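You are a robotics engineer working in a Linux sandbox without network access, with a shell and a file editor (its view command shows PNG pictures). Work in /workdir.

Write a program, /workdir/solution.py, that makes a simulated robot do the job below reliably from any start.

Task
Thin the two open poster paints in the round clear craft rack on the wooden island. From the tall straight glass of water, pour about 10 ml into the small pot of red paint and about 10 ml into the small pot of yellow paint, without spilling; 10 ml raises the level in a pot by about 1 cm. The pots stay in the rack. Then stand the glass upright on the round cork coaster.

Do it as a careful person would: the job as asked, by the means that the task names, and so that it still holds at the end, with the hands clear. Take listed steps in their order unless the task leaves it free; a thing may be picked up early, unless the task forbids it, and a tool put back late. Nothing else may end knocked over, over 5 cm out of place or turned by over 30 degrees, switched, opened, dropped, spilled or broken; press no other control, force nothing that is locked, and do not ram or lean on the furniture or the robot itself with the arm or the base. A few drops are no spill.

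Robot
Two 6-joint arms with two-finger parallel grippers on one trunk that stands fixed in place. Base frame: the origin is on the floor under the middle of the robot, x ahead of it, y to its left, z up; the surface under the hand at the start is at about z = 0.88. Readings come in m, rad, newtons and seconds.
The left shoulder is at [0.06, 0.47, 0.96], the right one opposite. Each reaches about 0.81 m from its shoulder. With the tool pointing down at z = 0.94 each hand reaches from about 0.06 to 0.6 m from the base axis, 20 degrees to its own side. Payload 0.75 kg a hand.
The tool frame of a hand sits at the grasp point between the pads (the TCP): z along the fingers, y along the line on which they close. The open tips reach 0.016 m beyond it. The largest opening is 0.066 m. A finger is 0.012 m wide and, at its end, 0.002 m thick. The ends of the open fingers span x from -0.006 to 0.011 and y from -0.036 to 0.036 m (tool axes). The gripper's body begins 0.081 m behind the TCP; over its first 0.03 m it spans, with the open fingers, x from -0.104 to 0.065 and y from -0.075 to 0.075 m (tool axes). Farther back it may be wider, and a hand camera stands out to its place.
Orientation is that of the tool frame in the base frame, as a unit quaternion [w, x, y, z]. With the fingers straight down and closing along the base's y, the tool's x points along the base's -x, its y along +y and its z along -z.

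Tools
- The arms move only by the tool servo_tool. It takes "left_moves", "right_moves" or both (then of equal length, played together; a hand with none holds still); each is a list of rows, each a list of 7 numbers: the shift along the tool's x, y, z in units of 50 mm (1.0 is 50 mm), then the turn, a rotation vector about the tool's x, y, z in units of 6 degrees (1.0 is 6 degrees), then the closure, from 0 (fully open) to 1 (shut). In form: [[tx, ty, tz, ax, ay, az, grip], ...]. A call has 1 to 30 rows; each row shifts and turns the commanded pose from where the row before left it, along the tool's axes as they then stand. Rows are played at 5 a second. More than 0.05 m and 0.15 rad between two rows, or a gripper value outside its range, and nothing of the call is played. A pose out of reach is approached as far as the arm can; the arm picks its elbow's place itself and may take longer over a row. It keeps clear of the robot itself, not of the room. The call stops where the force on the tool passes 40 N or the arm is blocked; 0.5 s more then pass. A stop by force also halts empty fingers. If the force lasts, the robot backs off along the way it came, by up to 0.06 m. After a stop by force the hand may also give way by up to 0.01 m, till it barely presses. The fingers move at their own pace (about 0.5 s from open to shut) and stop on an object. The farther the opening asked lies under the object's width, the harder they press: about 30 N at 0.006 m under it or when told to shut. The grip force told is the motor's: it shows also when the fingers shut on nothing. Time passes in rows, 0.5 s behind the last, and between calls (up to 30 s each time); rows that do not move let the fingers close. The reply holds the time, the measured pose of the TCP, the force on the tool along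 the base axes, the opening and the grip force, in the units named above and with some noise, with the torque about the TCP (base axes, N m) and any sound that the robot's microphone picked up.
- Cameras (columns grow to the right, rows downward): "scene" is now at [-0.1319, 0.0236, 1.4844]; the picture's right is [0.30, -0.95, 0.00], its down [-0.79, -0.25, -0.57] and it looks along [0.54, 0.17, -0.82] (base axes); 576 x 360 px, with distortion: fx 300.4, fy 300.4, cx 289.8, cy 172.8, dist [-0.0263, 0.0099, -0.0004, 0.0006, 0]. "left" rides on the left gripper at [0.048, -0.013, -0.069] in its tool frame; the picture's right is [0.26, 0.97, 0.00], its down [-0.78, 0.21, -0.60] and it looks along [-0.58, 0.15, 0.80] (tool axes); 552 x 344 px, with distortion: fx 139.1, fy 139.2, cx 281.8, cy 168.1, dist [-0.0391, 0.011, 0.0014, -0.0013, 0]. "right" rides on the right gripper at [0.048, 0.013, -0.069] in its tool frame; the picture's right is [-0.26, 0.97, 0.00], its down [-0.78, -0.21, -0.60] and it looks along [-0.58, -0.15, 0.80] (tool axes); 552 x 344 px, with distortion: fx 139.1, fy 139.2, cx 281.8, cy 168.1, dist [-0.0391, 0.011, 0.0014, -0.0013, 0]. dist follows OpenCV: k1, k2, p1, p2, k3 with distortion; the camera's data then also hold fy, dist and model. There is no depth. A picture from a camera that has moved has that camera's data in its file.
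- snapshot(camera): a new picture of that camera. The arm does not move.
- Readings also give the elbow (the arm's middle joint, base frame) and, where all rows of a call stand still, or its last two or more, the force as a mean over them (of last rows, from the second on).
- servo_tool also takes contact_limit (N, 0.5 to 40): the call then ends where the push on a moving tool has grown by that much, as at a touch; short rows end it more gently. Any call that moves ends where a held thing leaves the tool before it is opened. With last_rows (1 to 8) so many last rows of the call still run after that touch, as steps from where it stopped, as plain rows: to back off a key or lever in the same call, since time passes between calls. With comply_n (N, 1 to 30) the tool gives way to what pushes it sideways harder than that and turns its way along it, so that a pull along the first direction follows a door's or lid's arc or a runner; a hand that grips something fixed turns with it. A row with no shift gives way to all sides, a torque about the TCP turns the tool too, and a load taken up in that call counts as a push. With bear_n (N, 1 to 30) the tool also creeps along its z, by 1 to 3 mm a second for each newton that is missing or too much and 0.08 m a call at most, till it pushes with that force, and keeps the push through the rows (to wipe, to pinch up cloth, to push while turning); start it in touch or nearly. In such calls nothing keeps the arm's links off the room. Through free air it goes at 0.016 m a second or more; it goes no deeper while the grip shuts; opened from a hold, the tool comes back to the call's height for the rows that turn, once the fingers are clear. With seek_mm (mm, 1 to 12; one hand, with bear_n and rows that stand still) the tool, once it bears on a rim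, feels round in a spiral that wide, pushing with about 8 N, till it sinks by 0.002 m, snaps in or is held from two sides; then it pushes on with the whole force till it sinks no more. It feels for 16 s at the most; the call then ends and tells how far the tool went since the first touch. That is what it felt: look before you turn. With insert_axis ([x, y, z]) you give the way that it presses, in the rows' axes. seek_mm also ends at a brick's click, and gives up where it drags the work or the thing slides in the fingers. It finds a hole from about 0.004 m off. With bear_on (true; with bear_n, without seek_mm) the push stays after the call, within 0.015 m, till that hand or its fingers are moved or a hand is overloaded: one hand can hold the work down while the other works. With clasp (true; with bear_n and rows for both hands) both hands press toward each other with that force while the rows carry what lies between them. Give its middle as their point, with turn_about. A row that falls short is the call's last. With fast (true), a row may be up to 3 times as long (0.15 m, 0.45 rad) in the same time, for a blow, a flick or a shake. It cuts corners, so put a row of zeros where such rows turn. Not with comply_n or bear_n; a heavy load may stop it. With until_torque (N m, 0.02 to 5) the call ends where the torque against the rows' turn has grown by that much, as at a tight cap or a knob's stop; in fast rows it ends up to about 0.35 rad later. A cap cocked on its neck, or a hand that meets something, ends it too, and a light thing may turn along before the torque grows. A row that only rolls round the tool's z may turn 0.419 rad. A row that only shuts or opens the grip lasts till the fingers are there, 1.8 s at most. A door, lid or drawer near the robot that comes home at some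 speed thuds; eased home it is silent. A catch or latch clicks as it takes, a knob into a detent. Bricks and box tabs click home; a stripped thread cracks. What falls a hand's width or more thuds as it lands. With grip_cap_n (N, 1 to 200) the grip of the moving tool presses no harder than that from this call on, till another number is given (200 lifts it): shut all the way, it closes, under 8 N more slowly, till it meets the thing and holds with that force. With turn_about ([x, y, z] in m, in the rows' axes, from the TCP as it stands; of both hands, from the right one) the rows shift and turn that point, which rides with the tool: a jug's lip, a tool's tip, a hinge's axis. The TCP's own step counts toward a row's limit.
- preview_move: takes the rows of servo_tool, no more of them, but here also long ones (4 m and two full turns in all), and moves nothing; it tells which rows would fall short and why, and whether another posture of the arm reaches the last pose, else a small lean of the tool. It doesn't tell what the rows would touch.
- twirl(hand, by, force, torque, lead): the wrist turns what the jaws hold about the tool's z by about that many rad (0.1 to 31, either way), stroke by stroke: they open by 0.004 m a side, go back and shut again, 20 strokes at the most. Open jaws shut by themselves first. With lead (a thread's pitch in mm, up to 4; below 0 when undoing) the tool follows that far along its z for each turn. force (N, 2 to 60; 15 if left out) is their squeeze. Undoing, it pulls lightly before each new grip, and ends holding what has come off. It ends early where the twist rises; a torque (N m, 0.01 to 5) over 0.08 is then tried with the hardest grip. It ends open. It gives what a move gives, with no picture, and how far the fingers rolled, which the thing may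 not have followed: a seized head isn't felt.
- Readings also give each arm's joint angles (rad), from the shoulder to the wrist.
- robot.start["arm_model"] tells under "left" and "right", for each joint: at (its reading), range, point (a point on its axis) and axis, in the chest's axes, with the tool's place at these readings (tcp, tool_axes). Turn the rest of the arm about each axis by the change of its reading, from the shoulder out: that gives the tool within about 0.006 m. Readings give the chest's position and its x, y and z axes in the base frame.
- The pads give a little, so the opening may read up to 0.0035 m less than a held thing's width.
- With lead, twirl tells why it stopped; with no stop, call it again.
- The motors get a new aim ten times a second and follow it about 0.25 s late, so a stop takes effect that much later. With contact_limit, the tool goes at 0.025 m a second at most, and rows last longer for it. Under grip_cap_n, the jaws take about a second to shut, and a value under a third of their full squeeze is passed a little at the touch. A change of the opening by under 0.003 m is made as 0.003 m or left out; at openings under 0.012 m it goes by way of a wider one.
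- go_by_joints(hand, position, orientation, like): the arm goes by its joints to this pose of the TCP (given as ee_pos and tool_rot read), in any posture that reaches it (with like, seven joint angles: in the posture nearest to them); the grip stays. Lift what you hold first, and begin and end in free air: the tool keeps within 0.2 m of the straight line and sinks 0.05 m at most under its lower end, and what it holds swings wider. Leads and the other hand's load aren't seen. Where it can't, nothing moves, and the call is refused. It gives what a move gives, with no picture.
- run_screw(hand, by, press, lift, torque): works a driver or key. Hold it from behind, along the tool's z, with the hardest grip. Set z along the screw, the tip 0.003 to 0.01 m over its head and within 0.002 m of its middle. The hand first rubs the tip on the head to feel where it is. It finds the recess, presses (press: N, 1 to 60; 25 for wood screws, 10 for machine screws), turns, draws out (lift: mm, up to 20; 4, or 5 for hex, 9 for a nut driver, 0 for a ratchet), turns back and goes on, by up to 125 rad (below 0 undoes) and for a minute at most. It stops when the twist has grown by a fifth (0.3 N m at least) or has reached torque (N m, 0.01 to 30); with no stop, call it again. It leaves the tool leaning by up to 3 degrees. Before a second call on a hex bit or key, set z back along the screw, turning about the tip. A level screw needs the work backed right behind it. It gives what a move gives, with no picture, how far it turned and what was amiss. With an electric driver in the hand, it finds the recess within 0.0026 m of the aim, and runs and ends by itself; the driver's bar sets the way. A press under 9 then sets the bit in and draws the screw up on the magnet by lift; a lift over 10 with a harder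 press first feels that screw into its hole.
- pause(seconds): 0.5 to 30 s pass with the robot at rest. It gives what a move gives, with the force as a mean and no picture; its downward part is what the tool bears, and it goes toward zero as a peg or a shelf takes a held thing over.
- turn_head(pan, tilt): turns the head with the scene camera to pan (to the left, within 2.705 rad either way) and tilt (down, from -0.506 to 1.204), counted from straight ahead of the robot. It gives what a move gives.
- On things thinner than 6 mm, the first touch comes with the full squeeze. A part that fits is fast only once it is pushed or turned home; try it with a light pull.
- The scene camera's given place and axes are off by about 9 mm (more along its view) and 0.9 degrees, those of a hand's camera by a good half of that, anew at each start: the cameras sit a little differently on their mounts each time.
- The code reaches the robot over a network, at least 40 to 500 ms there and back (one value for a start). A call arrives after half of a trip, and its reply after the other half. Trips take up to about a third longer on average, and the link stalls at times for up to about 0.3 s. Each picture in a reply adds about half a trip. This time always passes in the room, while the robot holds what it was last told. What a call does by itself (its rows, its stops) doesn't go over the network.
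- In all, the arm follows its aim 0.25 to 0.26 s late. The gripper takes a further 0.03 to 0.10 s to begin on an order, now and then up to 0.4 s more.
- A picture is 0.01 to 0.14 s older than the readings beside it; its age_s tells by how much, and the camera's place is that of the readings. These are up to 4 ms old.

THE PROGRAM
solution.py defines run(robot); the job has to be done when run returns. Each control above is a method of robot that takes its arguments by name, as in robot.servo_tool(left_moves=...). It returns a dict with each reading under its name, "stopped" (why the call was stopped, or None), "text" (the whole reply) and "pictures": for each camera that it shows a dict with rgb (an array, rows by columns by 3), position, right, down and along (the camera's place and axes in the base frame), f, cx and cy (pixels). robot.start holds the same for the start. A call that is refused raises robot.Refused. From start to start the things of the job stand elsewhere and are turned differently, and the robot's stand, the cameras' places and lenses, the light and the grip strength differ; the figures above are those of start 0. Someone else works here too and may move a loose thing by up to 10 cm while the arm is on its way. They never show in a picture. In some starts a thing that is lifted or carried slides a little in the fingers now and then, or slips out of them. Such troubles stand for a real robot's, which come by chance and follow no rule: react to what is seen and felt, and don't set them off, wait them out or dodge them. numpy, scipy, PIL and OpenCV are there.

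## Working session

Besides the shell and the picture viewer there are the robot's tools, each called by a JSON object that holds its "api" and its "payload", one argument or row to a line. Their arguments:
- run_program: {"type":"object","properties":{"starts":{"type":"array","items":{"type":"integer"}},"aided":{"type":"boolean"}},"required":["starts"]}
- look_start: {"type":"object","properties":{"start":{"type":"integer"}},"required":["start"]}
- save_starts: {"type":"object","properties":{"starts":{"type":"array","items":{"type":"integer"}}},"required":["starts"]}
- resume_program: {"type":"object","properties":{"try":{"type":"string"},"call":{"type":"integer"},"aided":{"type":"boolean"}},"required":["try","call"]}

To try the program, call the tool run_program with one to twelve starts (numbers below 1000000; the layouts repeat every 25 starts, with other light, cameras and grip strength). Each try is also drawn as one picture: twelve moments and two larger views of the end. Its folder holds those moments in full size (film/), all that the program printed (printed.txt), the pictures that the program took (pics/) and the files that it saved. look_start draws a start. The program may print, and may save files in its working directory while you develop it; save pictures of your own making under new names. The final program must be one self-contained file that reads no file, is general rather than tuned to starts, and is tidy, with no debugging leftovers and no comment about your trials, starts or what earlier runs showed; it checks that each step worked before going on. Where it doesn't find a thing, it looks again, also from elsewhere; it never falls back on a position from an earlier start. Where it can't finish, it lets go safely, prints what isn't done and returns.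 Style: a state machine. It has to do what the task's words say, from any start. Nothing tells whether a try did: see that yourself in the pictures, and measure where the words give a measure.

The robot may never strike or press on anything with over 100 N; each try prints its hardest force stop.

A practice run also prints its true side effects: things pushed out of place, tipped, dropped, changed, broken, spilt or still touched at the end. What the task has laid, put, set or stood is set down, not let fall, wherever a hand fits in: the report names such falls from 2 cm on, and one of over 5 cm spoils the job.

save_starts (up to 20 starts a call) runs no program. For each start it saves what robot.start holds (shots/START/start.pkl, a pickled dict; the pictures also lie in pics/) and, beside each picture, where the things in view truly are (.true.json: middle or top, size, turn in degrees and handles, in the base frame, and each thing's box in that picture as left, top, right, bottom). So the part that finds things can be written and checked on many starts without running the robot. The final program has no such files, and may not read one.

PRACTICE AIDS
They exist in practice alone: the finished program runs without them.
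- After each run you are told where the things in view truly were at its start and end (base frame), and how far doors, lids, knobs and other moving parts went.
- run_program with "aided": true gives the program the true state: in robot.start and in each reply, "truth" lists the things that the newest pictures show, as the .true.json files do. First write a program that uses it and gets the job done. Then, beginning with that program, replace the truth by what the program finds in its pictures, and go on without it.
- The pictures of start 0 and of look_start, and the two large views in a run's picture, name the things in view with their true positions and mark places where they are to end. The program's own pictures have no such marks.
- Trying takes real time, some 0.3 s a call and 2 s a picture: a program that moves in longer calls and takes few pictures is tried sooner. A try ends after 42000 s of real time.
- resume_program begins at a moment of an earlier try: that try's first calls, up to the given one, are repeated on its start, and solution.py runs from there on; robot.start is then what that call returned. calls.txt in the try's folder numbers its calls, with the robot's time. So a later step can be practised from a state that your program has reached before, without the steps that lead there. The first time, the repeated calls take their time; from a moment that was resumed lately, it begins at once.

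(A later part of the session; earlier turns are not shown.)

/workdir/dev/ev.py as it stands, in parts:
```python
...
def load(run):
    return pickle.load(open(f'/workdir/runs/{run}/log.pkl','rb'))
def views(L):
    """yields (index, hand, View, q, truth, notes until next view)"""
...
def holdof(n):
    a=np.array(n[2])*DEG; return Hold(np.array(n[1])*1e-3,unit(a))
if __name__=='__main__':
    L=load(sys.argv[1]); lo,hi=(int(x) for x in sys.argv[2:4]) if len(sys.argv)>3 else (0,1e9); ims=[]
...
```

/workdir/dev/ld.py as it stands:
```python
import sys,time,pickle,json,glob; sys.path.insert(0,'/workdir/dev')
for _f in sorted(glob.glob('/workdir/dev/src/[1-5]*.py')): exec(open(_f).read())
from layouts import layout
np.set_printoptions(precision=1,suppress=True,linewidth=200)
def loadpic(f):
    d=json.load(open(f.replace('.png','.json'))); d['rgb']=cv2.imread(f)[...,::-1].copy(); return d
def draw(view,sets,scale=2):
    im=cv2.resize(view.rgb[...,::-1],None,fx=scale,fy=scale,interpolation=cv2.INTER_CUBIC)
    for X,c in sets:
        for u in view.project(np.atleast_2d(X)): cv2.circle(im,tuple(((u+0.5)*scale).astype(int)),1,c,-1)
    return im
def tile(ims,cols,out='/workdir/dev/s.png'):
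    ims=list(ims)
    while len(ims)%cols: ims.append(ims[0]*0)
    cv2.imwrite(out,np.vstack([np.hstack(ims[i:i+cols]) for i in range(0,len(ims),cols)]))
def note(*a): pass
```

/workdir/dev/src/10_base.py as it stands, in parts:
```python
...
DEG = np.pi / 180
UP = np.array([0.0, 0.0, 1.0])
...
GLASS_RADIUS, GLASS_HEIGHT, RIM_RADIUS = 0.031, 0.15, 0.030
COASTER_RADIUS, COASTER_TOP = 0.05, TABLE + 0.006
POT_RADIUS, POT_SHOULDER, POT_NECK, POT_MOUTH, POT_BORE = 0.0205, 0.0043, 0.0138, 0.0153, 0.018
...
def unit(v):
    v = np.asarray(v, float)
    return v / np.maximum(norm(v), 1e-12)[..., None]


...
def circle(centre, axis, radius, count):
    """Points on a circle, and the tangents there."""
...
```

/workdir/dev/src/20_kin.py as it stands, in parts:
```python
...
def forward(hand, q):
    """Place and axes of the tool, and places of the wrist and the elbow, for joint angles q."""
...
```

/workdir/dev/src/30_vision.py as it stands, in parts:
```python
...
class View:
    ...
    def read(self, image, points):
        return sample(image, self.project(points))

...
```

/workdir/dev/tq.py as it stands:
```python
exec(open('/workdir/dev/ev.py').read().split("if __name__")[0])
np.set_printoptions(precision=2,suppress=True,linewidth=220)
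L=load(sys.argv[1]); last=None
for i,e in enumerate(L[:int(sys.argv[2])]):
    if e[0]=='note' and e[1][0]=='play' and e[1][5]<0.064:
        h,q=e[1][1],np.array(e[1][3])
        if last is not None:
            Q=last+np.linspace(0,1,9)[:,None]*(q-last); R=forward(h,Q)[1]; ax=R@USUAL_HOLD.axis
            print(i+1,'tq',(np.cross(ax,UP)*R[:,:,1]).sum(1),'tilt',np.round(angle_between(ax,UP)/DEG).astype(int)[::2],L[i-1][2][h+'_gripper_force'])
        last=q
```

```bash
cd /workdir; grep -v " play " runs/016_start0/say.txt | cut -c1-170
```

```text
   0.0    0 #2 STATE survey
  12.2   10 #9 rack 0.646 0.501 0.372 0.0
  12.2   10 #10 glass [ 0.393 -0.072  0.88 ] 1.102
  12.2   11 #11 coaster [ 0.522 -0.147  0.886] 0.53
  12.2   11 #12 STATE choose
  12.2   11 #13 pourer red {'right': -1, 'left': np.float64(0.011218789433742741)}
  12.2   11 #14 STATE take
  12.2   12 #15 pourer yellow {'right': np.float64(0.006869852820576242), 'left': np.float64(0.011579270764580854)}
  12.2   12 #16 stance Stance(azimuth=np.float64(-0.4363323129985824), flip=np.float64(1.0), before=array([ 1.353,  0.454,  1.656, -1.733,  0.905, -1.047]), above=array([
  12.2   12 #17 route left [-0.035 -0.199  1.155  0.03   1.899 -0.014] [array([ 1.393,  0.248,  1.215, -0.739,  1.192, -2.077])]
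  26.0   23 #23 mount left [ 48.012 -12.447 -65.086]
  26.0   24 #25 sight [ 5.  -2.5  0. ] 0.866 [-12.609   1.748 162.485] [-6.092  0.512] 0.583
  26.0   24 #26 anchor [-21.  -58.5   0. ] 0.079
  26.0   24 #27 stance Stance(azimuth=np.float64(-0.4363323129985824), flip=np.float64(1.0), before=array([ 1.37 ,  0.452,  1.66 , -1.724,  0.92 , -1.048]), above=array([
  26.0   24 #28 route left [ 1.431  0.25   1.206 -0.777  1.201 -2.063] [array([ 1.418,  0.321,  1.487, -1.414,  1.033, -1.395]), array([ 1.37 ,  0.452,  1.66 , -1.724,  0
  31.1   29 #35 rim [ 364.561  -72.609 1048.232] [-2.945  5.09 ] 0.282 True
  33.5   32 #40 rim [ 357.     -74.397 1057.398] [-5.44   6.154] 0.261 True
  35.2   34 #45 rim [ 350.794  -73.659 1064.467] [-4.382  8.437] 0.274 True
  36.8   36 #50 rim [ 337.544  -66.642 1063.361] [-5.318 13.282] 0.256 False
  36.8   36 #51 STATE recover
  41.6   40 #56 STATE survey
  43.6   42 #59 route left [ 1.525  0.257  1.62  -1.634  1.073 -1.211] [array([ 0.921,  0.028,  1.358, -1.032,  1.318, -0.878]), array([ 0.  , -0.2 ,  1.15,  0.  ,  1.9 ,
  57.4   53 #68 rack 0.649 0.503 0.382 0.0
  57.4   53 #69 glass [ 0.393 -0.072  0.88 ] 1.104
  57.4   54 #70 coaster [ 0.522 -0.147  0.886] 0.515
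  57.4   54 #71 STATE choose
  57.4   54 #72 STATE take
  57.4   54 #73 stance Stance(azimuth=np.float64(-0.4363323129985824), flip=np.float64(1.0), before=array([ 1.353,  0.454,  1.656, -1.733,  0.905, -1.047]), above=array([
  57.4   54 #74 route left [-0.03  -0.202  1.154  0.021  1.895 -0.014] [array([ 1.393,  0.248,  1.215, -0.739,  1.192, -2.077])]
  70.2   64 #81 sight [ 8.75 -5.    0.  ] 0.86 [-15.736   3.993 161.759] [-6.278  1.291] 0.586
  70.2   64 #82 anchor [-21. -60.   0.] 0.076
  70.2   65 #83 stance Stance(azimuth=np.float64(-0.4363323129985824), flip=np.float64(1.0), before=array([ 1.369,  0.453,  1.658, -1.724,  0.919, -1.049]), above=array([
  70.2   65 #84 route left [ 1.426  0.257  1.197 -0.773  1.196 -2.066] [array([ 1.416,  0.324,  1.483, -1.413,  1.031, -1.397]), array([ 1.369,  0.453,  1.658, -1.724,  0
  75.4   70 #91 rim [ 372.451  -74.16  1028.017] [-1.642 -1.098] 0.404 True
  77.6   73 #96 rim [ 372.393  -73.356 1027.57 ] [-0.938 -1.765] 0.435 True
  79.3   75 #101 rim [ 374.49   -73.086 1027.274] [-1.081 -1.286] 0.407 True
  80.9   77 #106 rim [ 373.788  -73.844 1027.755] [-1.404 -1.492] 0.445 True
  82.4   79 #111 rim [ 373.651  -73.758 1027.181] [-1.311 -1.53 ] 0.443 True
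  86.6   85 #118 rim [ 382.259  -72.919 1027.314] [-2.074 -1.101] 0.546 True
  88.6   88 #123 hold [34.622  0.324 -5.617] [ 55.933   0.871 -12.39 ] 0.581
  90.5   91 #128 hold [34.31   0.306 -6.427] [ 55.396   0.842 -14.608] 0.548
  94.0   97 #133 hold [34.373  0.451 -6.561] [ 55.335   1.103 -14.821] 0.558
  94.0   97 #134 STATE choose
  94.0   97 #135 STATE aim
  94.0   98 #136 way -12.0 -65.0 0.017 -1.0 10.89
  94.0   98 #137 route left [ 1.285  0.506  1.337 -1.506  0.829 -1.468] [array([ 1.273,  0.395,  1.375, -1.756,  0.603, -1.339]), array([ 0.619, -0.286,  1.924, -1.915, -
 108.6  123 #148 hold [31.629  1.017 -4.969] [ 54.814   5.445 -15.765] 0.133
 108.6  123 #149 hold [25.535 -0.    -9.811] [ 53.334  -0.316 -20.933] 0.271
 108.6  123 #150 sight pot [-3.575 19.87  -2.118] 0.576
 108.6  123 #151 way 0.0 -65.0 0.017 -1.0 8.125
 112.7  130 #156 hold [26.209  0.091 -9.925] [ 52.306   0.1   -23.385] 0.427
 112.7  131 #157 pot red [308.196 255.794 938.506] [ 1.066 -1.75 ] 0.636
 112.7  131 #158 miss [ 2.366  2.397 59.301]
 114.9  135 #163 hold [26.36  -0.294 -9.968] [ 52.317   0.488 -23.356] 0.361
 114.9  135 #164 pot red [308.854 254.767 941.246] [ 1.492 -3.39 ] 0.652
 114.9  135 #165 miss [-1.053  0.641 21.685]
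 116.6  138 #170 hold [26.436 -0.257 -9.991] [ 52.308   0.808 -23.367] 0.47
 116.6  138 #171 pot red [308.253 254.303 941.204] [ 0.201 -4.287] 0.576
 116.6  138 #172 miss [0.602 0.738 8.757]
 118.2  141 #177 hold [26.326 -0.137 -9.895] [ 52.15    1.032 -23.709] 0.381
 118.2  141 #178 pot red [308.227 254.271 941.385] [-0.131 -3.76 ] 0.545
 118.2  141 #179 miss [ 0.457  0.543 -0.403]
 118.2  141 #180 STATE pour
 118.2  142 #183 dry red 62.049
 122.9  149 #188 STATE choose
 122.9  149 #189 STATE hand_over
 122.9  149 #190 relay [ 0.379 -0.053  0.875] 0.024 33
 122.9  149 #191 route left [ 0.208 -0.347  2.173 -2.128 -1.578 -0.77 ] [array([ 0.391, -0.361,  2.212, -2.178, -1.521, -0.895]), array([ 0.78 , -0.265,  1.81 , -1.715, -
 136.2  171 #200 hold [ 24.84    0.284 -11.666] [ 50.838   0.892 -26.411] 0.552
 143.6  182 #209 lower [-0.303 -2.096 15.144]
 144.8  185 #212 lower [-0.058 -2.88   9.632]
 146.1  187 #215 lower [-0.187 -2.217  6.685]
 147.3  188 #218 lower [ 0.415 -2.847  6.794]
 148.6  190 #221 lower [ 1.402 -2.918  5.937]
 154.5  204 #228 rim [ 364.281  -57.405 1031.593] [-1.68  -0.942] 0.418 True
 154.5  204 #229 STATE survey
 157.3  206 #232 route left [ 1.377  0.271  1.37  -1.091  1.    -1.838] [array([ 0.494, -0.103,  1.206, -0.382,  1.613, -0.626]), array([ 0.  , -0.2 ,  1.15,  0.  ,  1.9 
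 170.9  219 #241 rack 0.648 0.502 0.382 0.0
 170.9  220 #242 glass [ 0.381 -0.055  0.88 ] 1.087
 170.9  220 #243 coaster [ 0.522 -0.149  0.886] 0.606
 170.9  220 #244 STATE choose
 170.9  220 #245 STATE take
 170.9  220 #246 stance Stance(azimuth=np.float64(1.8325957145940461), flip=np.float64(1.0), before=array([0.396, 0.396, 1.755, 1.466, 1.346, 1.017]), above=array([0.556,
 170.9  220 #247 route right [-0.04  -0.197  1.157  0.033  1.901 -0.024] [array([0.345, 0.209, 1.271, 0.869, 1.566, 1.694])]
 178.2  227 #251 mount right [ 46.108  10.939 -69.606]
 178.2  227 #253 sight [-7.5  13.75  0.  ] 0.431 [  4.212  -8.017 158.   ] [0.266 0.365] 0.412
 178.2  227 #254 route right [0.379 0.208 1.271 0.841 1.566 1.714] [array([0.345, 0.204, 1.372, 1.046, 1.496, 1.607])]
 179.8  229 #259 sight [-6.25 10.    0.  ] 0.605 [  2.497  -3.375 157.357] [-0.194 -1.074] 0.347
 179.8  229 #260 anchor [-7.5 21.   0. ] 0.416
 179.8  229 #261 stance Stance(azimuth=np.float64(1.9198621771937625), flip=np.float64(1.0), before=array([0.408, 0.456, 1.652, 1.419, 1.414, 1.052]), above=array([0.563,
 179.8  229 #262 route right [0.339 0.208 1.367 1.042 1.501 1.6  ] [array([0.408, 0.456, 1.652, 1.419, 1.414, 1.052])]
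 182.6  233 #267 rim [ 360.623  -30.106 1032.326] [-0.454 -4.494] 0.196 True
 185.8  237 #272 rim [ 376.583  -40.706 1032.084] [-1.02  -1.209] 0.179 True
 187.3  240 #277 rim [ 386.303  -34.202 1033.732] [-0.173  0.255] 0.226 True
 189.3  243 #282 rim [ 388.695  -44.388 1034.774] [0.743 0.734] 0.246 True
 191.0  246 #287 rim [ 387.179  -51.054 1038.214] [1.49  1.133] 0.207 True
 193.8  250 #292 rim [ 386.543  -41.328 1033.541] [ 3.35  -1.638] 0.334 True
 193.8  250 #293 STATE recover
 198.6  256 #298 STATE survey
 201.0  258 #301 route right [0.396 0.335 1.408 1.367 1.494 1.442] [array([ 0.  , -0.2 ,  1.15,  0.  ,  1.9 ,  0.  ])]
 210.7  268 #308 rack 0.647 0.501 0.382 0.0
 210.7  268 #309 glass [ 0.39  -0.061  0.88 ] 1.108
 210.7  269 #310 coaster [ 0.522 -0.147  0.886] 0.593
 210.7  269 #311 STATE choose
 210.7  269 #312 STATE take
 210.7  269 #313 stance Stance(azimuth=np.float64(1.7453292519943295), flip=np.float64(1.0), before=array([0.383, 0.35 , 1.83 , 1.514, 1.281, 0.991]), above=array([0.545,
 210.7  269 #314 route right [-0.03  -0.209  1.15   0.024  1.895 -0.019] [array([0.33 , 0.143, 1.362, 0.862, 1.495, 1.722])]
 218.2  276 #319 sight [-8.75 23.75  0.  ] 0.324 [  4.005 -16.629 158.189] [ 0.897 -0.438] 0.382
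 218.2  276 #320 route right [0.36  0.138 1.361 0.845 1.492 1.735] [array([0.331, 0.141, 1.459, 1.046, 1.421, 1.624])]
 219.7  278 #325 sight [-7.5 10.   0. ] 0.583 [  3.316  -3.741 158.221] [0.035 0.192] 0.325
 219.7  278 #326 anchor [-7.5 22.5  0. ] 0.418
 219.7  279 #327 stance Stance(azimuth=np.float64(1.8325957145940461), flip=np.float64(1.0), before=array([0.392, 0.407, 1.735, 1.462, 1.35 , 1.025]), above=array([0.55 ,
 219.7  279 #328 route right [0.328 0.145 1.447 1.035 1.429 1.621] [array([0.392, 0.407, 1.735, 1.462, 1.35 , 1.025])]
 222.5  282 #333 rim [ 396.004  -47.391 1034.4  ] [1.45  0.695] 0.172 True
 224.7  285 #338 rim [ 386.944  -58.704 1039.023] [ 1.128 -0.175] 0.127 True
 226.4  288 #343 rim [ 393.448  -57.953 1037.491] [3.056 0.086] 0.228 True
 228.1  290 #348 rim [ 393.908  -59.568 1038.104] [2.74 1.4 ] 0.22 True
 229.8  293 #353 rim [ 394.076  -60.273 1038.814] [2.659 1.363] 0.218 True
 234.0  298 #360 rim [ 392.638  -50.704 1036.823] [4.373 0.057] 0.366 True
 235.9  302 #365 hold [34.028 -1.269 -1.4  ] [ 55.598   1.051 -13.804] 0.296
 237.8  306 #370 hold [34.244 -1.157 -1.854] [ 55.601   1.563 -13.743] 0.229
 241.4  312 #375 hold [31.401 -0.353  1.387] [ 55.996  -1.835 -11.997] 0.401
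 241.4  312 #376 STATE choose
 241.4  312 #377 STATE aim
 241.4  312 #378 way 4.0 75.0 0.017 1.0 7.312
 241.4  312 #379 route right [0.532 0.358 1.518 1.41  1.271 1.395] [array([0.976, 0.262, 1.377, 1.449, 1.176, 2.177]), array([1.037, 0.377, 1.34 , 1.29 , 0.754, 2.7  ])]
 249.8  325 #386 hold [31.592 -1.046  1.578] [ 54.887  -1.674 -16.354] 0.429
 249.8  325 #387 sight pot [ 6.972 -8.673 -2.7  ] 0.258
 252.0  329 #392 hold [31.623 -0.896  1.367] [ 55.048  -2.019 -15.762] 0.391
 252.0  330 #393 sight pot [-27.  -1. -33.] 0.0
 254.8  334 #398 hold [31.626 -1.022  1.644] [ 54.872  -1.393 -16.429] 0.476
 254.8  334 #399 sight pot [ 6.642 -6.685 -8.547] 0.333
 254.8  334 #400 STATE recover
 254.8  336 #403 hold [31.623 -1.036  1.653] [ 54.873  -1.417 -16.425] 0.462
 254.8  336 #404 STATE choose
 254.8  336 #405 STATE aim
 254.8  336 #406 way 0.0 75.0 0.021 1.0 6.002
 254.8  336 #407 route right [1.004 0.379 1.278 1.257 0.805 2.742] [array([1.037, 0.389, 1.299, 1.245, 0.776, 2.758])]
 256.8  339 #412 hold [31.487 -1.036  1.74 ] [ 54.963  -1.436 -16.118] 0.388
 256.8  339 #413 sight pot [ 6.34  -8.824 -4.523] 0.258
 259.1  343 #418 hold [31.565  0.795  1.827] [ 55.143   0.695 -15.543] 0.37
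 259.1  343 #419 sight pot [-57.508 -36.801 155.489] 0.0
 262.0  348 #424 hold [30.028  1.241  6.994] [ 54.12    0.979 -18.784] 0.521
 262.0  348 #425 sight pot [  7.37   -4.43  -18.055] 0.333
 262.0  348 #426 STATE recover
 262.0  350 #429 hold [30.037  1.254  7.094] [ 54.141   0.988 -18.724] 0.481
 262.0  350 #430 STATE choose
 262.0  350 #431 STATE aim
 262.0  350 #432 way -4.0 75.0 0.021 1.0 4.775
 262.0  350 #433 route right [1.004 0.407 1.222 1.196 0.824 2.822] [array([1.041, 0.379, 1.3  , 1.221, 0.752, 2.756])]
 264.0  354 #438 hold [30.041  1.156  6.61 ] [ 54.241   1.242 -18.417] 0.477
 264.0  354 #439 sight pot [  8.771  -6.486 -12.595] 0.318
 266.2  358 #444 hold [30.112  1.368  6.431] [ 54.327   0.313 -18.202] 0.435
 266.2  358 #445 sight pot [-52.722 -49.315 179.466] 0.061
 269.1  364 #450 hold [30.557  1.466  6.317] [ 54.517   1.413 -17.569] 0.55
 269.1  364 #451 sight pot [ 7.468 -7.021 -9.833] 0.333
 269.1  364 #452 STATE recover
 269.1  365 #455 hold [30.73   1.189  5.445] [ 54.53    1.359 -17.535] 0.522
 269.1  365 #456 STATE choose
 269.1  365 #457 STATE aim
 269.1  365 #458 way 0.0 75.0 0.017 1.0 4.682
 269.1  365 #459 route right [1.    0.421 1.234 1.206 0.803 2.77 ] [array([1.024, 0.393, 1.298, 1.25 , 0.807, 2.696])]
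 271.2  369 #464 hold [29.945  1.245  6.805] [ 54.274   0.671 -18.35 ] 0.544
 271.2  369 #465 sight pot [  8.335  -6.058 -12.764] 0.318
 273.5  373 #470 hold [30.023  1.878  6.152] [ 54.754  -1.023 -16.845] 0.439
 273.5  373 #471 sight pot [  3.   5. -40.] 0.0
 276.4  378 #476 hold [29.825  1.239  6.796] [ 54.137   0.762 -18.745] 0.53
 276.4  378 #477 sight pot [  8.207  -5.423 -12.157] 0.333
 276.4  378 #478 STATE recover
 276.4  379 #481 hold [29.799  1.249  6.931] [ 54.091   0.668 -18.88 ] 0.544
 276.4  379 #482 STATE choose
 276.4  379 #483 STATE aim
 276.4  380 #484 way -4.0 75.0 0.021 1.0 4.798
 276.4  380 #485 route right [0.99  0.431 1.237 1.239 0.843 2.705] [array([1.04 , 0.382, 1.295, 1.219, 0.756, 2.764])]
 278.5  383 #490 hold [29.886  1.178  6.832] [ 54.111   0.955 -18.812] 0.496
 278.5  383 #491 sight pot [ 7.998 -8.758 -3.748] 0.318
 280.8  388 #496 hold [30.114  1.458  6.381] [ 54.284   0.373 -18.329] 0.462
 280.8  388 #497 sight pot [ -0.182   0.162 -29.983] 0.015
 283.6  392 #502 hold [30.255  1.283  6.222] [ 54.266   0.601 -18.374] 0.471
 283.6  393 #503 sight pot [ 7.959 -6.186 -9.81 ] 0.364
 283.6  393 #504 way -4.0 75.0 0.021 1.0 4.784
 287.4  399 #509 hold [31.079  0.521  3.576] [ 54.691   1.244 -17.034] 0.595
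 287.4  399 #510 pot yellow [340.232 119.488 944.966] [ 2.346 -4.464] 0.515
 287.4  399 #511 miss [ 0.648  1.334 59.623]
 290.3  404 #516 hold [31.013  0.513  3.246] [ 54.705   1.214 -16.992] 0.497
 290.3  404 #517 pot yellow [341.587 119.095 946.234] [ 1.611 -7.269] 0.591
 290.3  404 #518 miss [-0.319  1.71  24.267]
 292.9  409 #523 hold [31.176  0.46   3.298] [ 54.708   0.257 -17.024] 0.484
 292.9  409 #524 pot yellow [343.33  120.575 946.897] [ 1.771 -6.494] 0.636
 292.9  409 #525 miss [-3.182  0.701  8.119]
 294.7  413 #530 hold [31.592  0.256  2.267] [ 54.981  -0.227 -16.12 ] 0.458
 294.7  413 #531 pot yellow [342.75  119.622 946.848] [ 2.088 -8.418] 0.606
 294.7  413 #532 miss [0.719 1.075 0.158]
 294.7  413 #533 STATE pour
 294.7  414 #536 dry yellow 61.782
 300.9  422 #543 STATE choose
 300.9  422 #544 STATE set_on_coaster
 300.9  423 #545 route right [0.998 0.387 1.464 1.567 0.737 2.375] [array([0.946, 0.277, 1.521, 1.616, 0.827, 2.145]), array([0.681, 0.051, 1.515, 1.588, 0.73 , 1.932]), 
 310.6  438 #554 hold [31.64  -0.253 -0.32 ] [ 55.392  -0.857 -14.622] 0.471
 310.6  439 #555 coaster [556.459 -33.686 883.869] 0.256
 310.6  439 #556 STATE set_on_coaster
 310.6  439 #557 route right [0.426 0.154 1.695 1.503 0.597 1.48 ] [array([0.525, 0.503, 1.201, 1.327, 0.694, 1.689])]
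 313.4  443 #562 hold [31.616 -0.615 -0.326] [ 54.694  -1.117 -17.034] 0.42
 313.4  443 #563 coaster [566.959  65.314 883.869] 0.264
 313.4  443 #564 STATE set_on_coaster
 313.4  443 #565 STATE recover
 313.4  444 #568 hold [31.74  -0.86  -0.211] [ 54.81   -1.512 -16.625] 0.408
 313.4  444 #569 STATE choose
 313.4  444 #570 STATE set_on_coaster
 313.4  444 #571 STATE recover
 313.4  445 #574 hold [31.755 -0.889 -0.17 ] [ 54.827  -1.568 -16.565] 0.383
 313.4  445 #575 STATE choose
 313.4  445 #576 STATE set_on_coaster
 313.4  445 #577 STATE recover
 313.4  446 #580 hold [31.654 -0.64  -0.331] [ 54.867  -1.138 -16.465] 0.39
 313.4  446 #581 STATE choose
 313.4  446 #582 STATE set_on_coaster
 313.4  446 #583 STATE give_up
 313.4  446 #584 route right [0.531 0.501 1.211 1.318 0.691 1.7  ] [array([0.511, 0.345, 1.452, 1.331, 1.272, 1.438])]
 317.7  453 #589 hold [32.599 -0.049  1.174] [ 54.325   1.59  -18.14 ] 0.283
 325.0  463 #598 lower [ 2.168 -0.429 13.146]
 326.3  465 #601 lower [ 2.233 -0.333  8.425]
 327.5  467 #604 lower [3.118 0.115 7.667]
 328.8  469 #607 lower [4.079 1.238 7.533]
 335.6  482 #614 rim [ 419.134  -58.814 1033.131] [ 4.891 -0.118] 0.164 True
 335.6  482 #615 STATE finish
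 338.5  484 #618 route right [0.333 0.328 1.379 1.3   1.471 1.497] [array([ 0.  , -0.2 ,  1.15,  0.  ,  1.9 ,  0.  ])]
```

```bash
cd /workdir; tail -2 runs/016_start9/say.txt | cut -c1-60; ls -la --time-style=full-iso runs/016_start*/say.txt runs/016_start*/film.png; python dev/tq.py 016_start0 205 | cut -c1-120; python dev/ev.py 016_start0 20 95
```

```text
 145.0 1290 #271 play right 15 [ 1.11   0.527  1.122 -1.237 
 145.0 1290 #272 STATE finish
-rw-r--r-- 1 agent agent 1581060 1970-01-01 00:00:00.000000000 +0000 runs/016_start0/film.png
-rw-r--r-- 1 agent agent   32121 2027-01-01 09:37:50.337284683 +0000 runs/016_start0/say.txt
-rw-r--r-- 1 agent agent 1597531 1970-01-01 00:00:00.000000000 +0000 runs/016_start9/film.png
-rw-r--r-- 1 agent agent   14221 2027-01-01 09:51:08.984390150 +0000 runs/016_start9/say.txt
125 tq [-0.01 -0.01 -0.01 -0.    0.    0.    0.01  0.01  0.02] tilt [2 2 3 3 3] 30.5
130 tq [0.02 0.02 0.02 0.02 0.02 0.02 0.02 0.02 0.02] tilt [3 3 3 3 3] 30.2
139 tq [ 0.02 -0.   -0.03 -0.05 -0.07 -0.1  -0.12 -0.14 -0.15] tilt [3 3 5 7 9] 30.3
141 tq [-0.15 -0.12 -0.08 -0.04 -0.    0.04  0.09  0.13  0.17] tilt [ 9  6 10 17 28] 29.7
143 tq [0.17 0.17 0.18 0.18 0.18 0.18 0.19 0.19 0.19] tilt [28 29 30 30 31] 29.6
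145 tq [0.19 0.21 0.24 0.26 0.28 0.3  0.31 0.33 0.34] tilt [31 37 44 50 57] 30.4
153 tq [0.34 0.34 0.35 0.35 0.36 0.36 0.37 0.38 0.39] tilt [57 59 61 63 65] 29.6
160 tq [0.39 0.39 0.39 0.4  0.4  0.4  0.4  0.41 0.41] tilt [65 66 66 67 68] 30.4
167 tq [0.41 0.41 0.41 0.41 0.42 0.42 0.42 0.42 0.43] tilt [68 68 68 68 69] 30.8
174 tq [0.43 0.43 0.43 0.43 0.43 0.44 0.44 0.44 0.44] tilt [69 69 69 69 69] 30.0
185 tq [0.44 0.44 0.44 0.44 0.44 0.45 0.45 0.45 0.45] tilt [69 69 70 70 70] 29.9
187 tq [0.45 0.44 0.44 0.43 0.43 0.43 0.42 0.42 0.42] tilt [70 68 65 63 61] 30.0
193 tq [0.42 0.42 0.43 0.43 0.43 0.44 0.44 0.45 0.45] tilt [61 59 58 56 55] 29.9
195 tq [ 0.45  0.41  0.35  0.28  0.21  0.13  0.05 -0.03 -0.1 ] tilt [55 43 32 26 25] 30.2
197 tq [-0.1  -0.16 -0.18 -0.17 -0.14 -0.07  0.01  0.11  0.23] tilt [25 24 21 13 13] 30.4
202 tq [0.23 0.23 0.23 0.23 0.23 0.23 0.23 0.23 0.24] tilt [13 13 13 13 14] 30.2
204 tq [0.24 0.24 0.24 0.24 0.24 0.25 0.25 0.25 0.25] tilt [14 14 14 15 15] 30.9
  24 l 
  34 l standing seen 0.28 dc [-28.4 -13.6  18.2]
  39 l standing seen 0.26 dc [-36.  -15.4  27.4]
  44 l standing seen 0.27 dc [-42.2 -14.7  34.5]
  49 l standing seen 0.26 dc [-55.5  -7.6  33.4]
  80 l 
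  90 l standing seen 0.40 dc [-20.5 -15.2  -2. ]
  95 l standing seen 0.43 dc [-20.6 -14.4  -2.4]
```

View /workdir/dev/s.png

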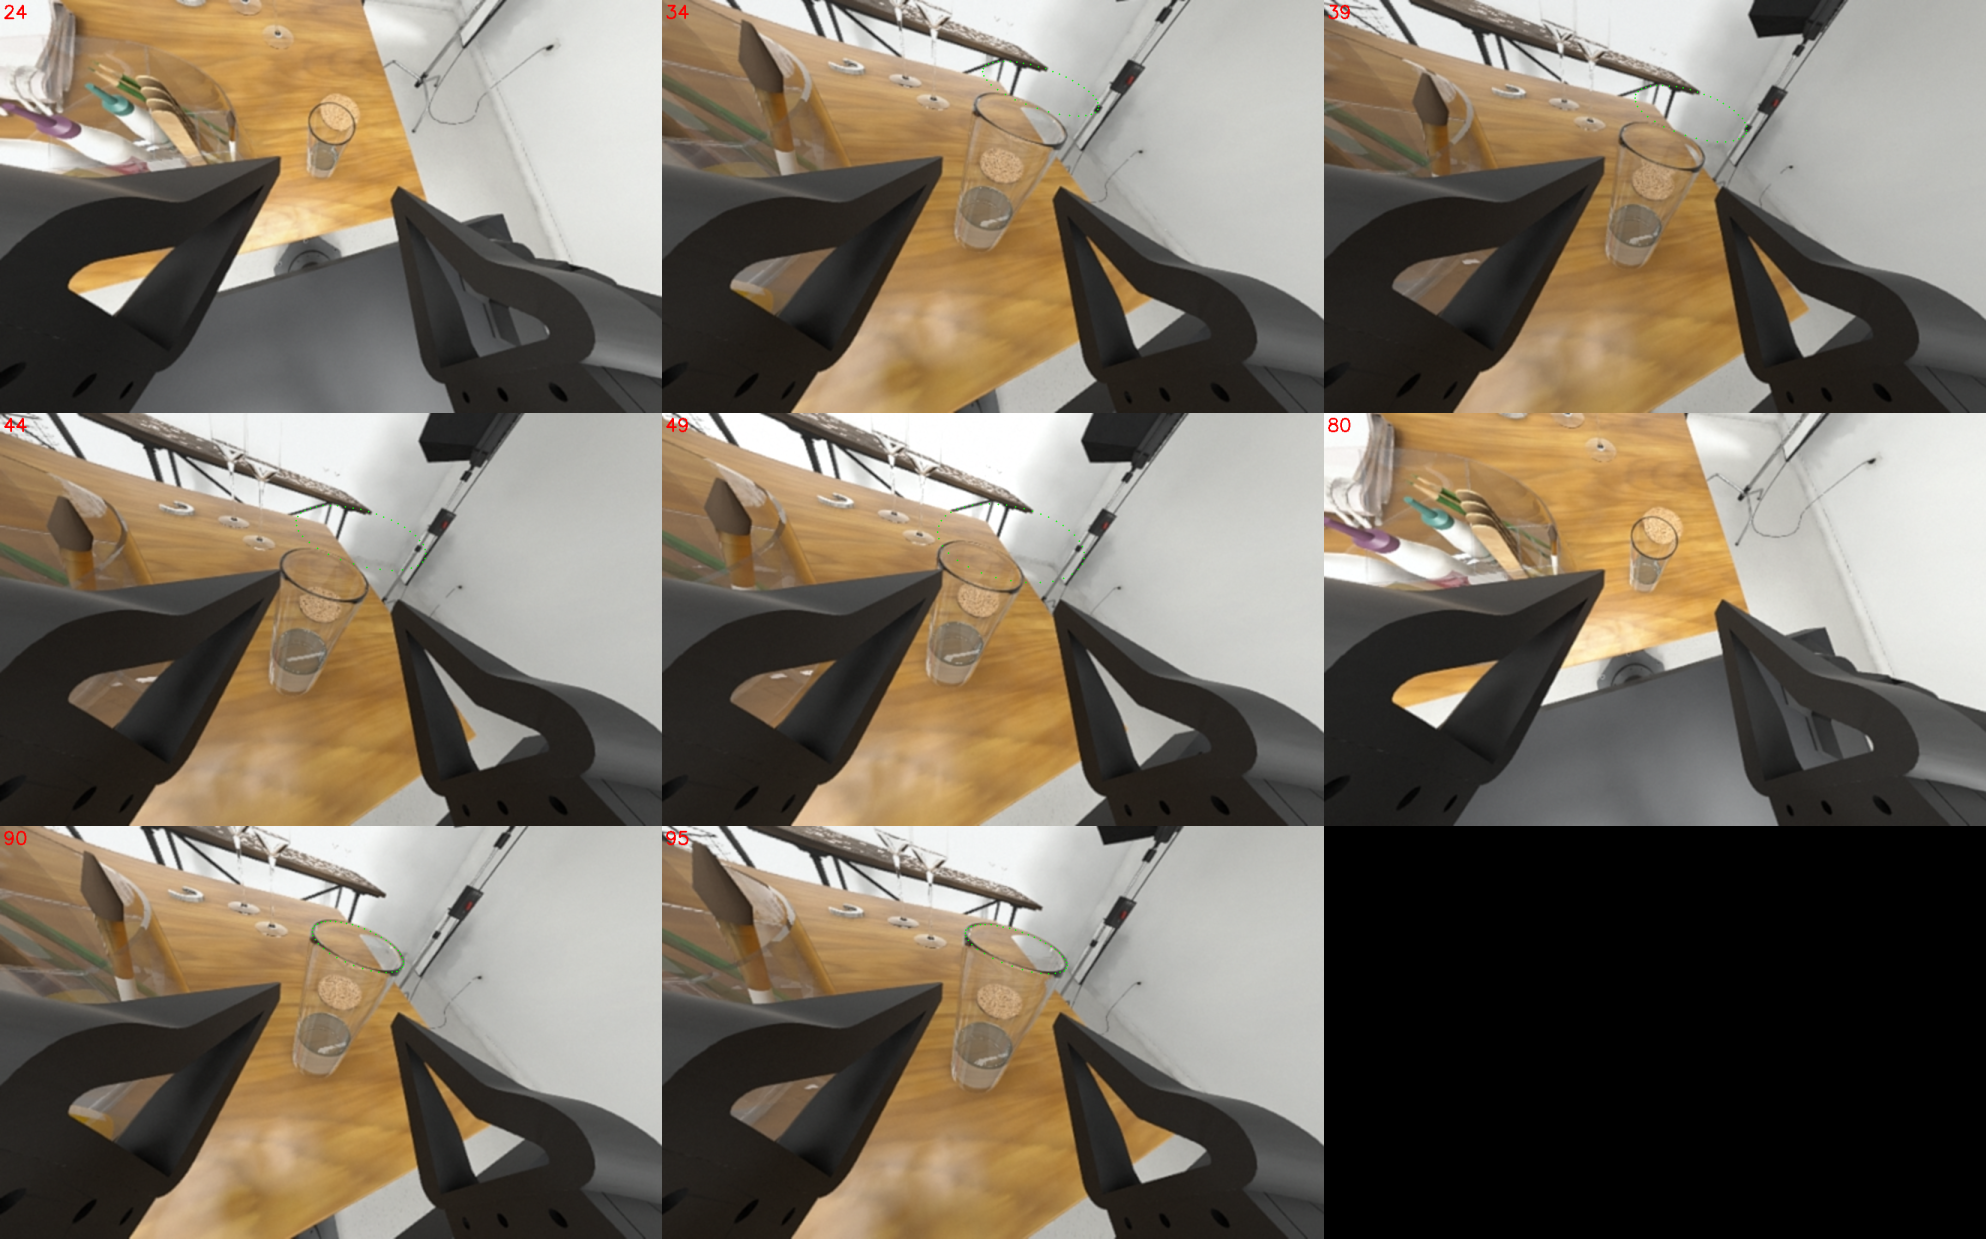

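```bash
cd /workdir; python dev/ev.py 016_start0 120 620 | cut -c1-170; python dev/ev.py 016_start0 250 333 >/dev/null
```

```text
 122 l rim [34.6  0.3 -5.6] ax [ 55.9   0.9 -12.4] seen 0.58 tilt 3.1 true 1 dc [-15.  -12.9  -3.4]
 127 l rim [34.3  0.3 -6.4] ax [ 55.4   0.8 -14.6] seen 0.55 tilt 4.4 true 2 dc [-13.  -12.9  -2.3]
 132 l rim [34.4  0.5 -6.6] ax [ 55.3   1.1 -14.8] seen 0.56 tilt 4.7 true 3 dc [-13.2 -14.1  -0.4]
 147 l rim [25.5 -0.  -9.8] ax [ 53.3  -0.3 -20.9] seen 0.27 tilt 53.8 true 52 dc [-18.5   3.7  -4.3]
 155 l rim [26.2  0.1 -9.9] ax [ 52.3   0.1 -23.4] seen 0.43 tilt 60.4 true 60 dc [-20.1  -1.9  -3. ] pot [-19.8  -2.2  -5.5] 0.64
 162 l rim [ 26.4  -0.3 -10. ] ax [ 52.3   0.5 -23.4] seen 0.36 tilt 62.4 true 62 dc [-19.   -1.3  -2.1] pot [-19.1  -3.2  -2.8] 0.65
 169 l rim [ 26.4  -0.3 -10. ] ax [ 52.3   0.8 -23.4] seen 0.47 tilt 62.9 true 63 dc [-19.3  -0.7  -3. ] pot [-19.7  -3.7  -2.8] 0.58
 176 l rim [26.3 -0.1 -9.9] ax [ 52.1   1.  -23.7] seen 0.38 tilt 62.7 true 63 dc [-19.7  -1.4  -3.3] pot [-19.8  -3.7  -2.6] 0.55
 182 l 
 199 l rim [ 24.8   0.3 -11.7] ax [ 50.8   0.9 -26.4] seen 0.55 tilt 2.6 true 4 dc [ -6.2 -14.2   2.1]
 227 l standing seen 0.42 dc [-17.7 -15.4   1.6]
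 252 r 
 258 r 
 266 r standing seen 0.20 dc [-21.4  11.9   2.3]
 271 r standing seen 0.18 dc [-0.4 -5.7 -0.9]
 276 r standing seen 0.23 dc [4.3 4.8 2.7]
 281 r standing seen 0.25 dc [ 4.7 -5.4  4.8]
 286 r standing seen 0.21 dc [  3.2 -12.1   8.2]
 291 r standing seen 0.33 dc [ 2.5 -2.3  3.5]
 318 r 
 324 r 
 332 r standing seen 0.17 dc [6.  0.6 4.4]
 337 r standing seen 0.13 dc [ -3.1 -10.7   9. ]
 342 r standing seen 0.23 dc [  3.4 -10.    7.5]
 347 r standing seen 0.22 dc [  3.9 -11.6   8.1]
 352 r standing seen 0.22 dc [  4.1 -12.3   8.8]
 359 r standing seen 0.37 dc [ 2.6 -6.7  6.8]
 364 r rim [34.  -1.3 -1.4] ax [ 55.6   1.1 -13.8] seen 0.30 tilt 3.7 true 1 dc [-2.9 -5.5  6.8]
 369 r rim [34.2 -1.2 -1.9] ax [ 55.6   1.6 -13.7] seen 0.23 tilt 5.8 true 2 dc [-3.9 -6.3  6.4]
 374 r rim [31.4 -0.4  1.4] ax [ 56.   -1.8 -12. ] seen 0.40 tilt 2.8 true 1 dc [ 1.2 -4.9  2.3]
 385 r rim [31.6 -1.   1.6] ax [ 54.9  -1.7 -16.4] seen 0.43 tilt 53.7 true 52 dc [-0.6 -0.4  1.8]
 391 r rim [31.6 -0.9  1.4] ax [ 55.   -2.  -15.8] seen 0.39 tilt 53.8 true 53 dc [ 1.3 -1.7  1.6]
 397 r rim [31.6 -1.   1.6] ax [ 54.9  -1.4 -16.4] seen 0.48 tilt 54.1 true 52 dc [-1.2 -0.   1.1]
 402 r rim [31.6 -1.   1.7] ax [ 54.9  -1.4 -16.4] seen 0.46 tilt 54.0 true 52 dc [-1.2 -0.   1. ]
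 411 r rim [31.5 -1.   1.7] ax [ 55.   -1.4 -16.1] seen 0.39 tilt 54.9 true 53 dc [-1.2 -0.1  1.5]
 417 r rim [31.6  0.8  1.8] ax [ 55.1   0.7 -15.5] seen 0.37 tilt 57.3 true 54 dc [ 0.3 -0.7  1.7]
 423 r rim [30.   1.2  7. ] ax [ 54.1   1.  -18.8] seen 0.52 tilt 56.8 true 54 dc [-3.7  8.6 -1.6]
 428 r rim [30.   1.3  7.1] ax [ 54.1   1.  -18.7] seen 0.48 tilt 56.9 true 53 dc [-3.7  8.6 -1.6]
 437 r rim [30.   1.2  6.6] ax [ 54.2   1.2 -18.4] seen 0.48 tilt 55.6 true 52 dc [-2.8  7.4 -1.5]
 443 r rim [30.1  1.4  6.4] ax [ 54.3   0.3 -18.2] seen 0.43 tilt 54.5 true 52 dc [-2.3  6.8 -2.2]
 449 r rim [30.6  1.5  6.3] ax [ 54.5   1.4 -17.6] seen 0.55 tilt 55.7 true 52 dc [-2.8  6.7 -1.3]
 454 r rim [30.7  1.2  5.4] ax [ 54.5   1.4 -17.5] seen 0.52 tilt 55.7 true 52 dc [-2.6  4.9 -0.8]
 463 r rim [29.9  1.2  6.8] ax [ 54.3   0.7 -18.3] seen 0.54 tilt 54.4 true 51 dc [-2.7  6.8 -1.7]
 469 r rim [30.   1.9  6.2] ax [ 54.8  -1.  -16.8] seen 0.44 tilt 52.7 true 51 dc [-1.4  3.7 -2.9]
 475 r rim [29.8  1.2  6.8] ax [ 54.1   0.8 -18.7] seen 0.53 tilt 54.0 true 51 dc [-3.3  8.  -1.1]
 480 r rim [29.8  1.2  6.9] ax [ 54.1   0.7 -18.9] seen 0.54 tilt 53.8 true 51 dc [-4.3  8.3 -1.3]
 489 r rim [29.9  1.2  6.8] ax [ 54.1   1.  -18.8] seen 0.50 tilt 55.8 true 53 dc [-3.   8.1 -1.1]
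 495 r rim [30.1  1.5  6.4] ax [ 54.3   0.4 -18.3] seen 0.46 tilt 55.2 true 52 dc [-2.1  6.9 -2.2]
 501 r rim [30.3  1.3  6.2] ax [ 54.3   0.6 -18.4] seen 0.47 tilt 54.6 true 52 dc [-2.   6.9 -0.5]
 508 r rim [31.1  0.5  3.6] ax [ 54.7   1.2 -17. ] seen 0.59 tilt 62.8 true 59 dc [-1.7  4.   3. ] pot [-2.8 -0.5  1. ] 0.52
 515 r rim [31.   0.5  3.2] ax [ 54.7   1.2 -17. ] seen 0.50 tilt 63.5 true 60 dc [-1.3  3.6  4.5] pot [-1.4 -0.9  2.2] 0.59
 522 r rim [31.2  0.5  3.3] ax [ 54.7   0.3 -17. ] seen 0.48 tilt 62.2 true 59 dc [0.4 4.6 5.4] pot [0.3 0.6 2.9] 0.64
 529 r rim [31.6  0.3  2.3] ax [ 55.   -0.2 -16.1] seen 0.46 tilt 63.6 true 61 dc [0.3 2.5 5.5] pot [-0.2 -0.4  2.8] 0.61
 535 r 
 553 r rim [31.6 -0.3 -0.3] ax [ 55.4  -0.9 -14.6] seen 0.47 tilt 0.5 true 3 dc [-1.5  1.5  1.8]
 561 r rim [31.6 -0.6 -0.3] ax [ 54.7  -1.1 -17. ] seen 0.42 tilt 1.9 true 2 dc [-0.1  2.9  0.7]
 567 r rim [31.7 -0.9 -0.2] ax [ 54.8  -1.5 -16.6] seen 0.41 tilt 1.4 true 2 dc [0.  2.4 0.8]
 573 r rim [31.8 -0.9 -0.2] ax [ 54.8  -1.6 -16.6] seen 0.38 tilt 1.4 true 2 dc [0.1 2.3 0.8]
 579 r rim [31.7 -0.6 -0.3] ax [ 54.9  -1.1 -16.5] seen 0.39 tilt 1.3 true 2 dc [-0.4  2.2  0.7]
 588 r rim [32.6 -0.   1.2] ax [ 54.3   1.6 -18.1] seen 0.28 tilt 3.1 true 4 dc [-4.9  2.9  3.4]
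 613 r standing seen 0.16 dc [1.1 7.2 3.1]
```

View /workdir/dev/s.png

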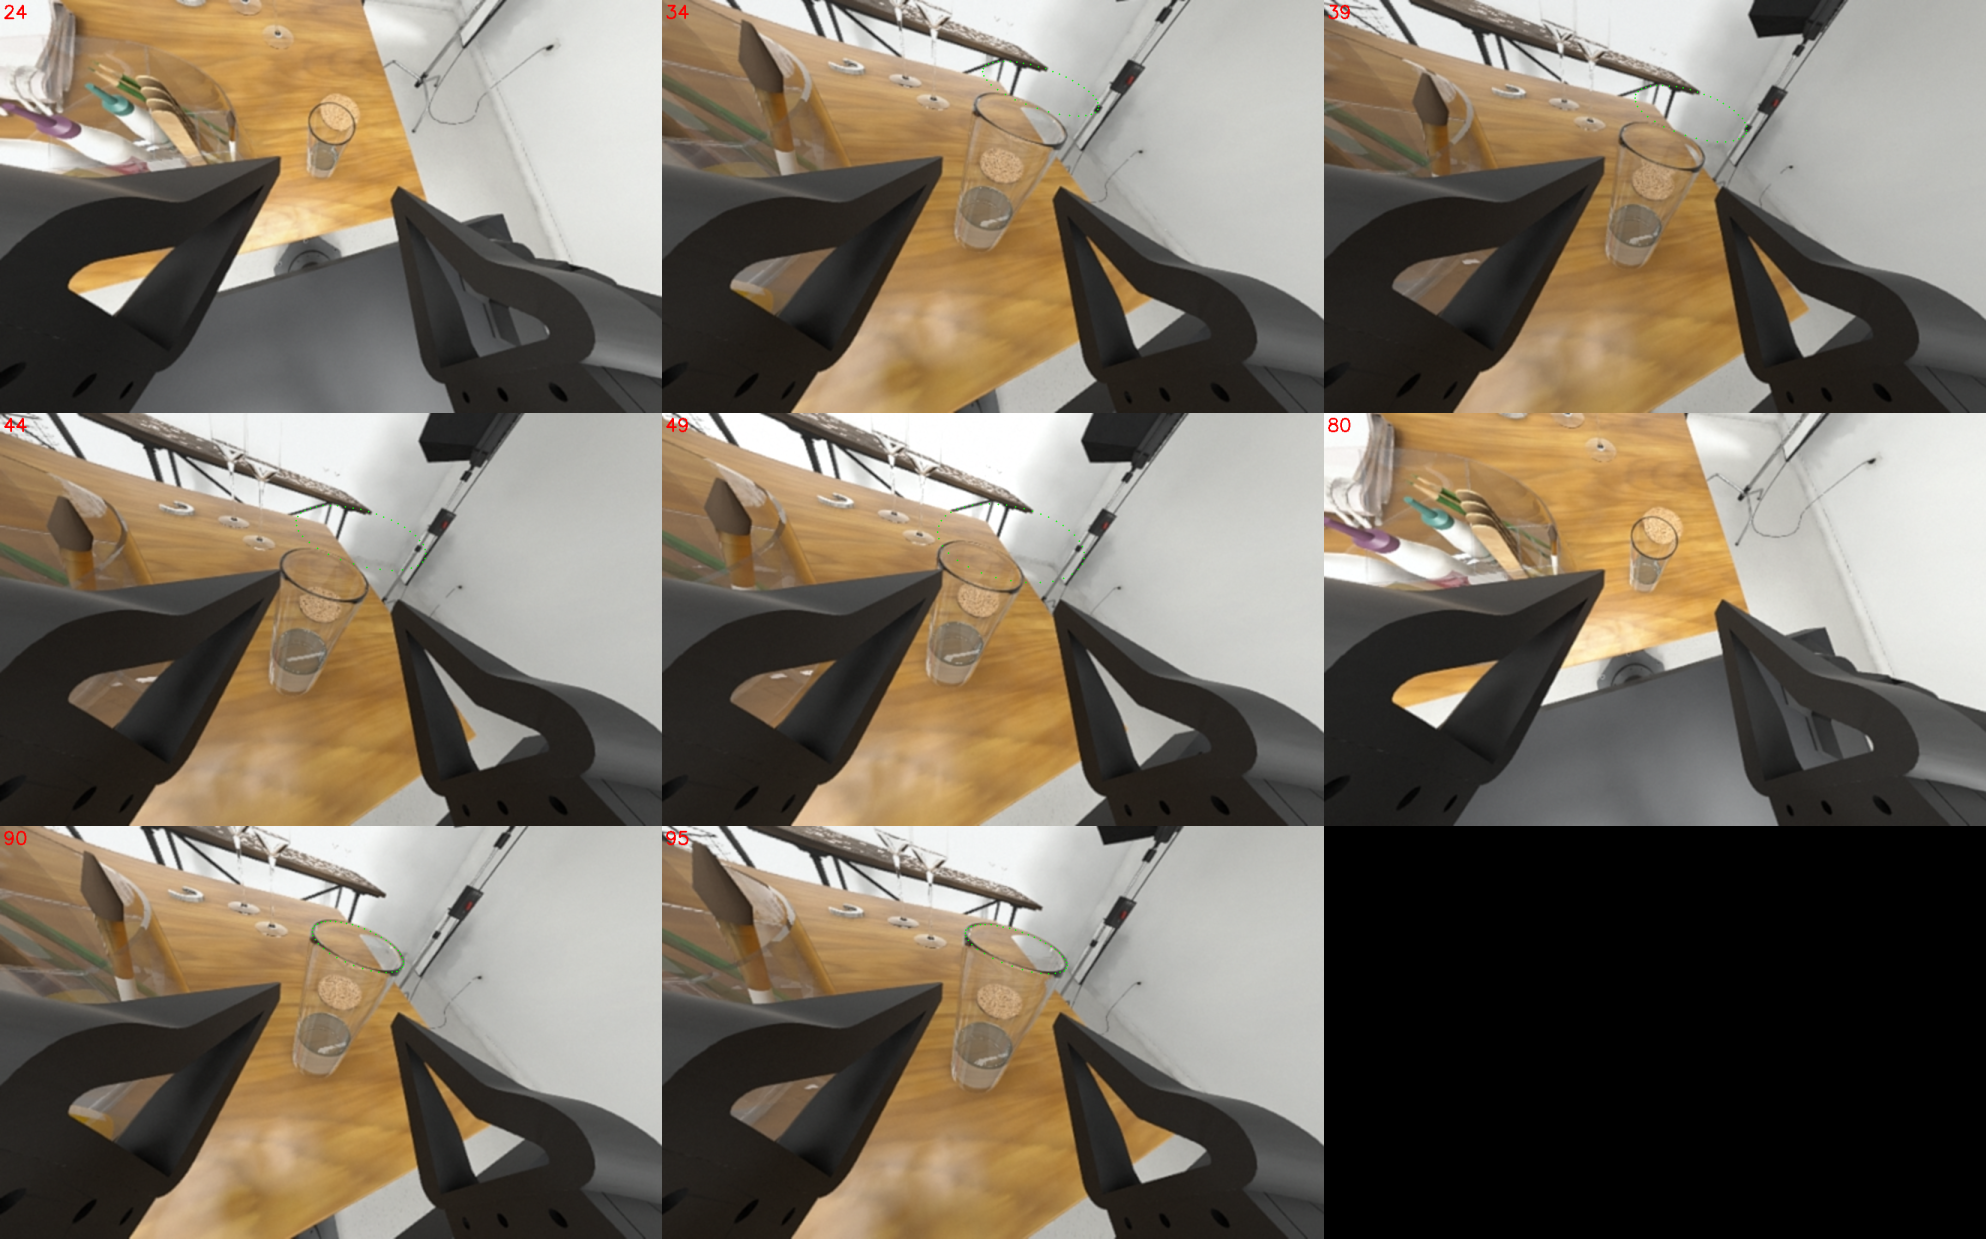

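```bash
cd /workdir; cat > dev/show.py <<'EOF'
exec(open('/workdir/dev/ev.py').read().split("if __name__")[0])
def crop(v,sets,box,scale,label):
    x0,y0,x1,y1=box; im=draw(v,sets,scale)[int(y0*scale):int(y1*scale),int(x0*scale):int(x1*scale)].copy(); cv2.putText(im,label,(3,16),0,.6,(0,0,255),2); return im
if __name__=='__main__':
    L=load(sys.argv[1]); cols,scale=int(sys.argv[2]),float(sys.argv[3]); box=eval(sys.argv[4]); want=[int(x) for x in sys.argv[5:]]; ims=[]
    for i,h,v,q,T,N in views(L):
        if i not in want: continue
        p,R=forward(h,q)[:2]; sets=[]
        for n in N:
            if n[0]=='hold': hd=holdof(n); sets=[(circle(p+R@hd.rim,R@hd.axis,RIM_RADIUS,24)[0],(0,255,0))]
            if n[0]=='pot': sets.append((circle(np.array(n[2])*1e-3,UP,POT_MOUTH,16)[0],(255,0,0)))
            if n[0]=='rim': sets.append((circle(np.array(n[1])*1e-3,unit(np.r_[np.array(n[2])*DEG,1]),RIM_RADIUS,24)[0],(0,255,0)))
            if n[0]=='coaster': sets.append((circle(np.array(n[1])*1e-3,UP,COASTER_RADIUS,24)[0],(255,0,255)))
        ims.append(crop(v,sets,box,scale,str(i)))
    tile(ims,cols)
EOF
python dev/show.py 016_start0 4 2 "(150,30,400,290)" 266 276 291 359 364 374 385 391 423 529 553 561
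```

```text
(no output)
```

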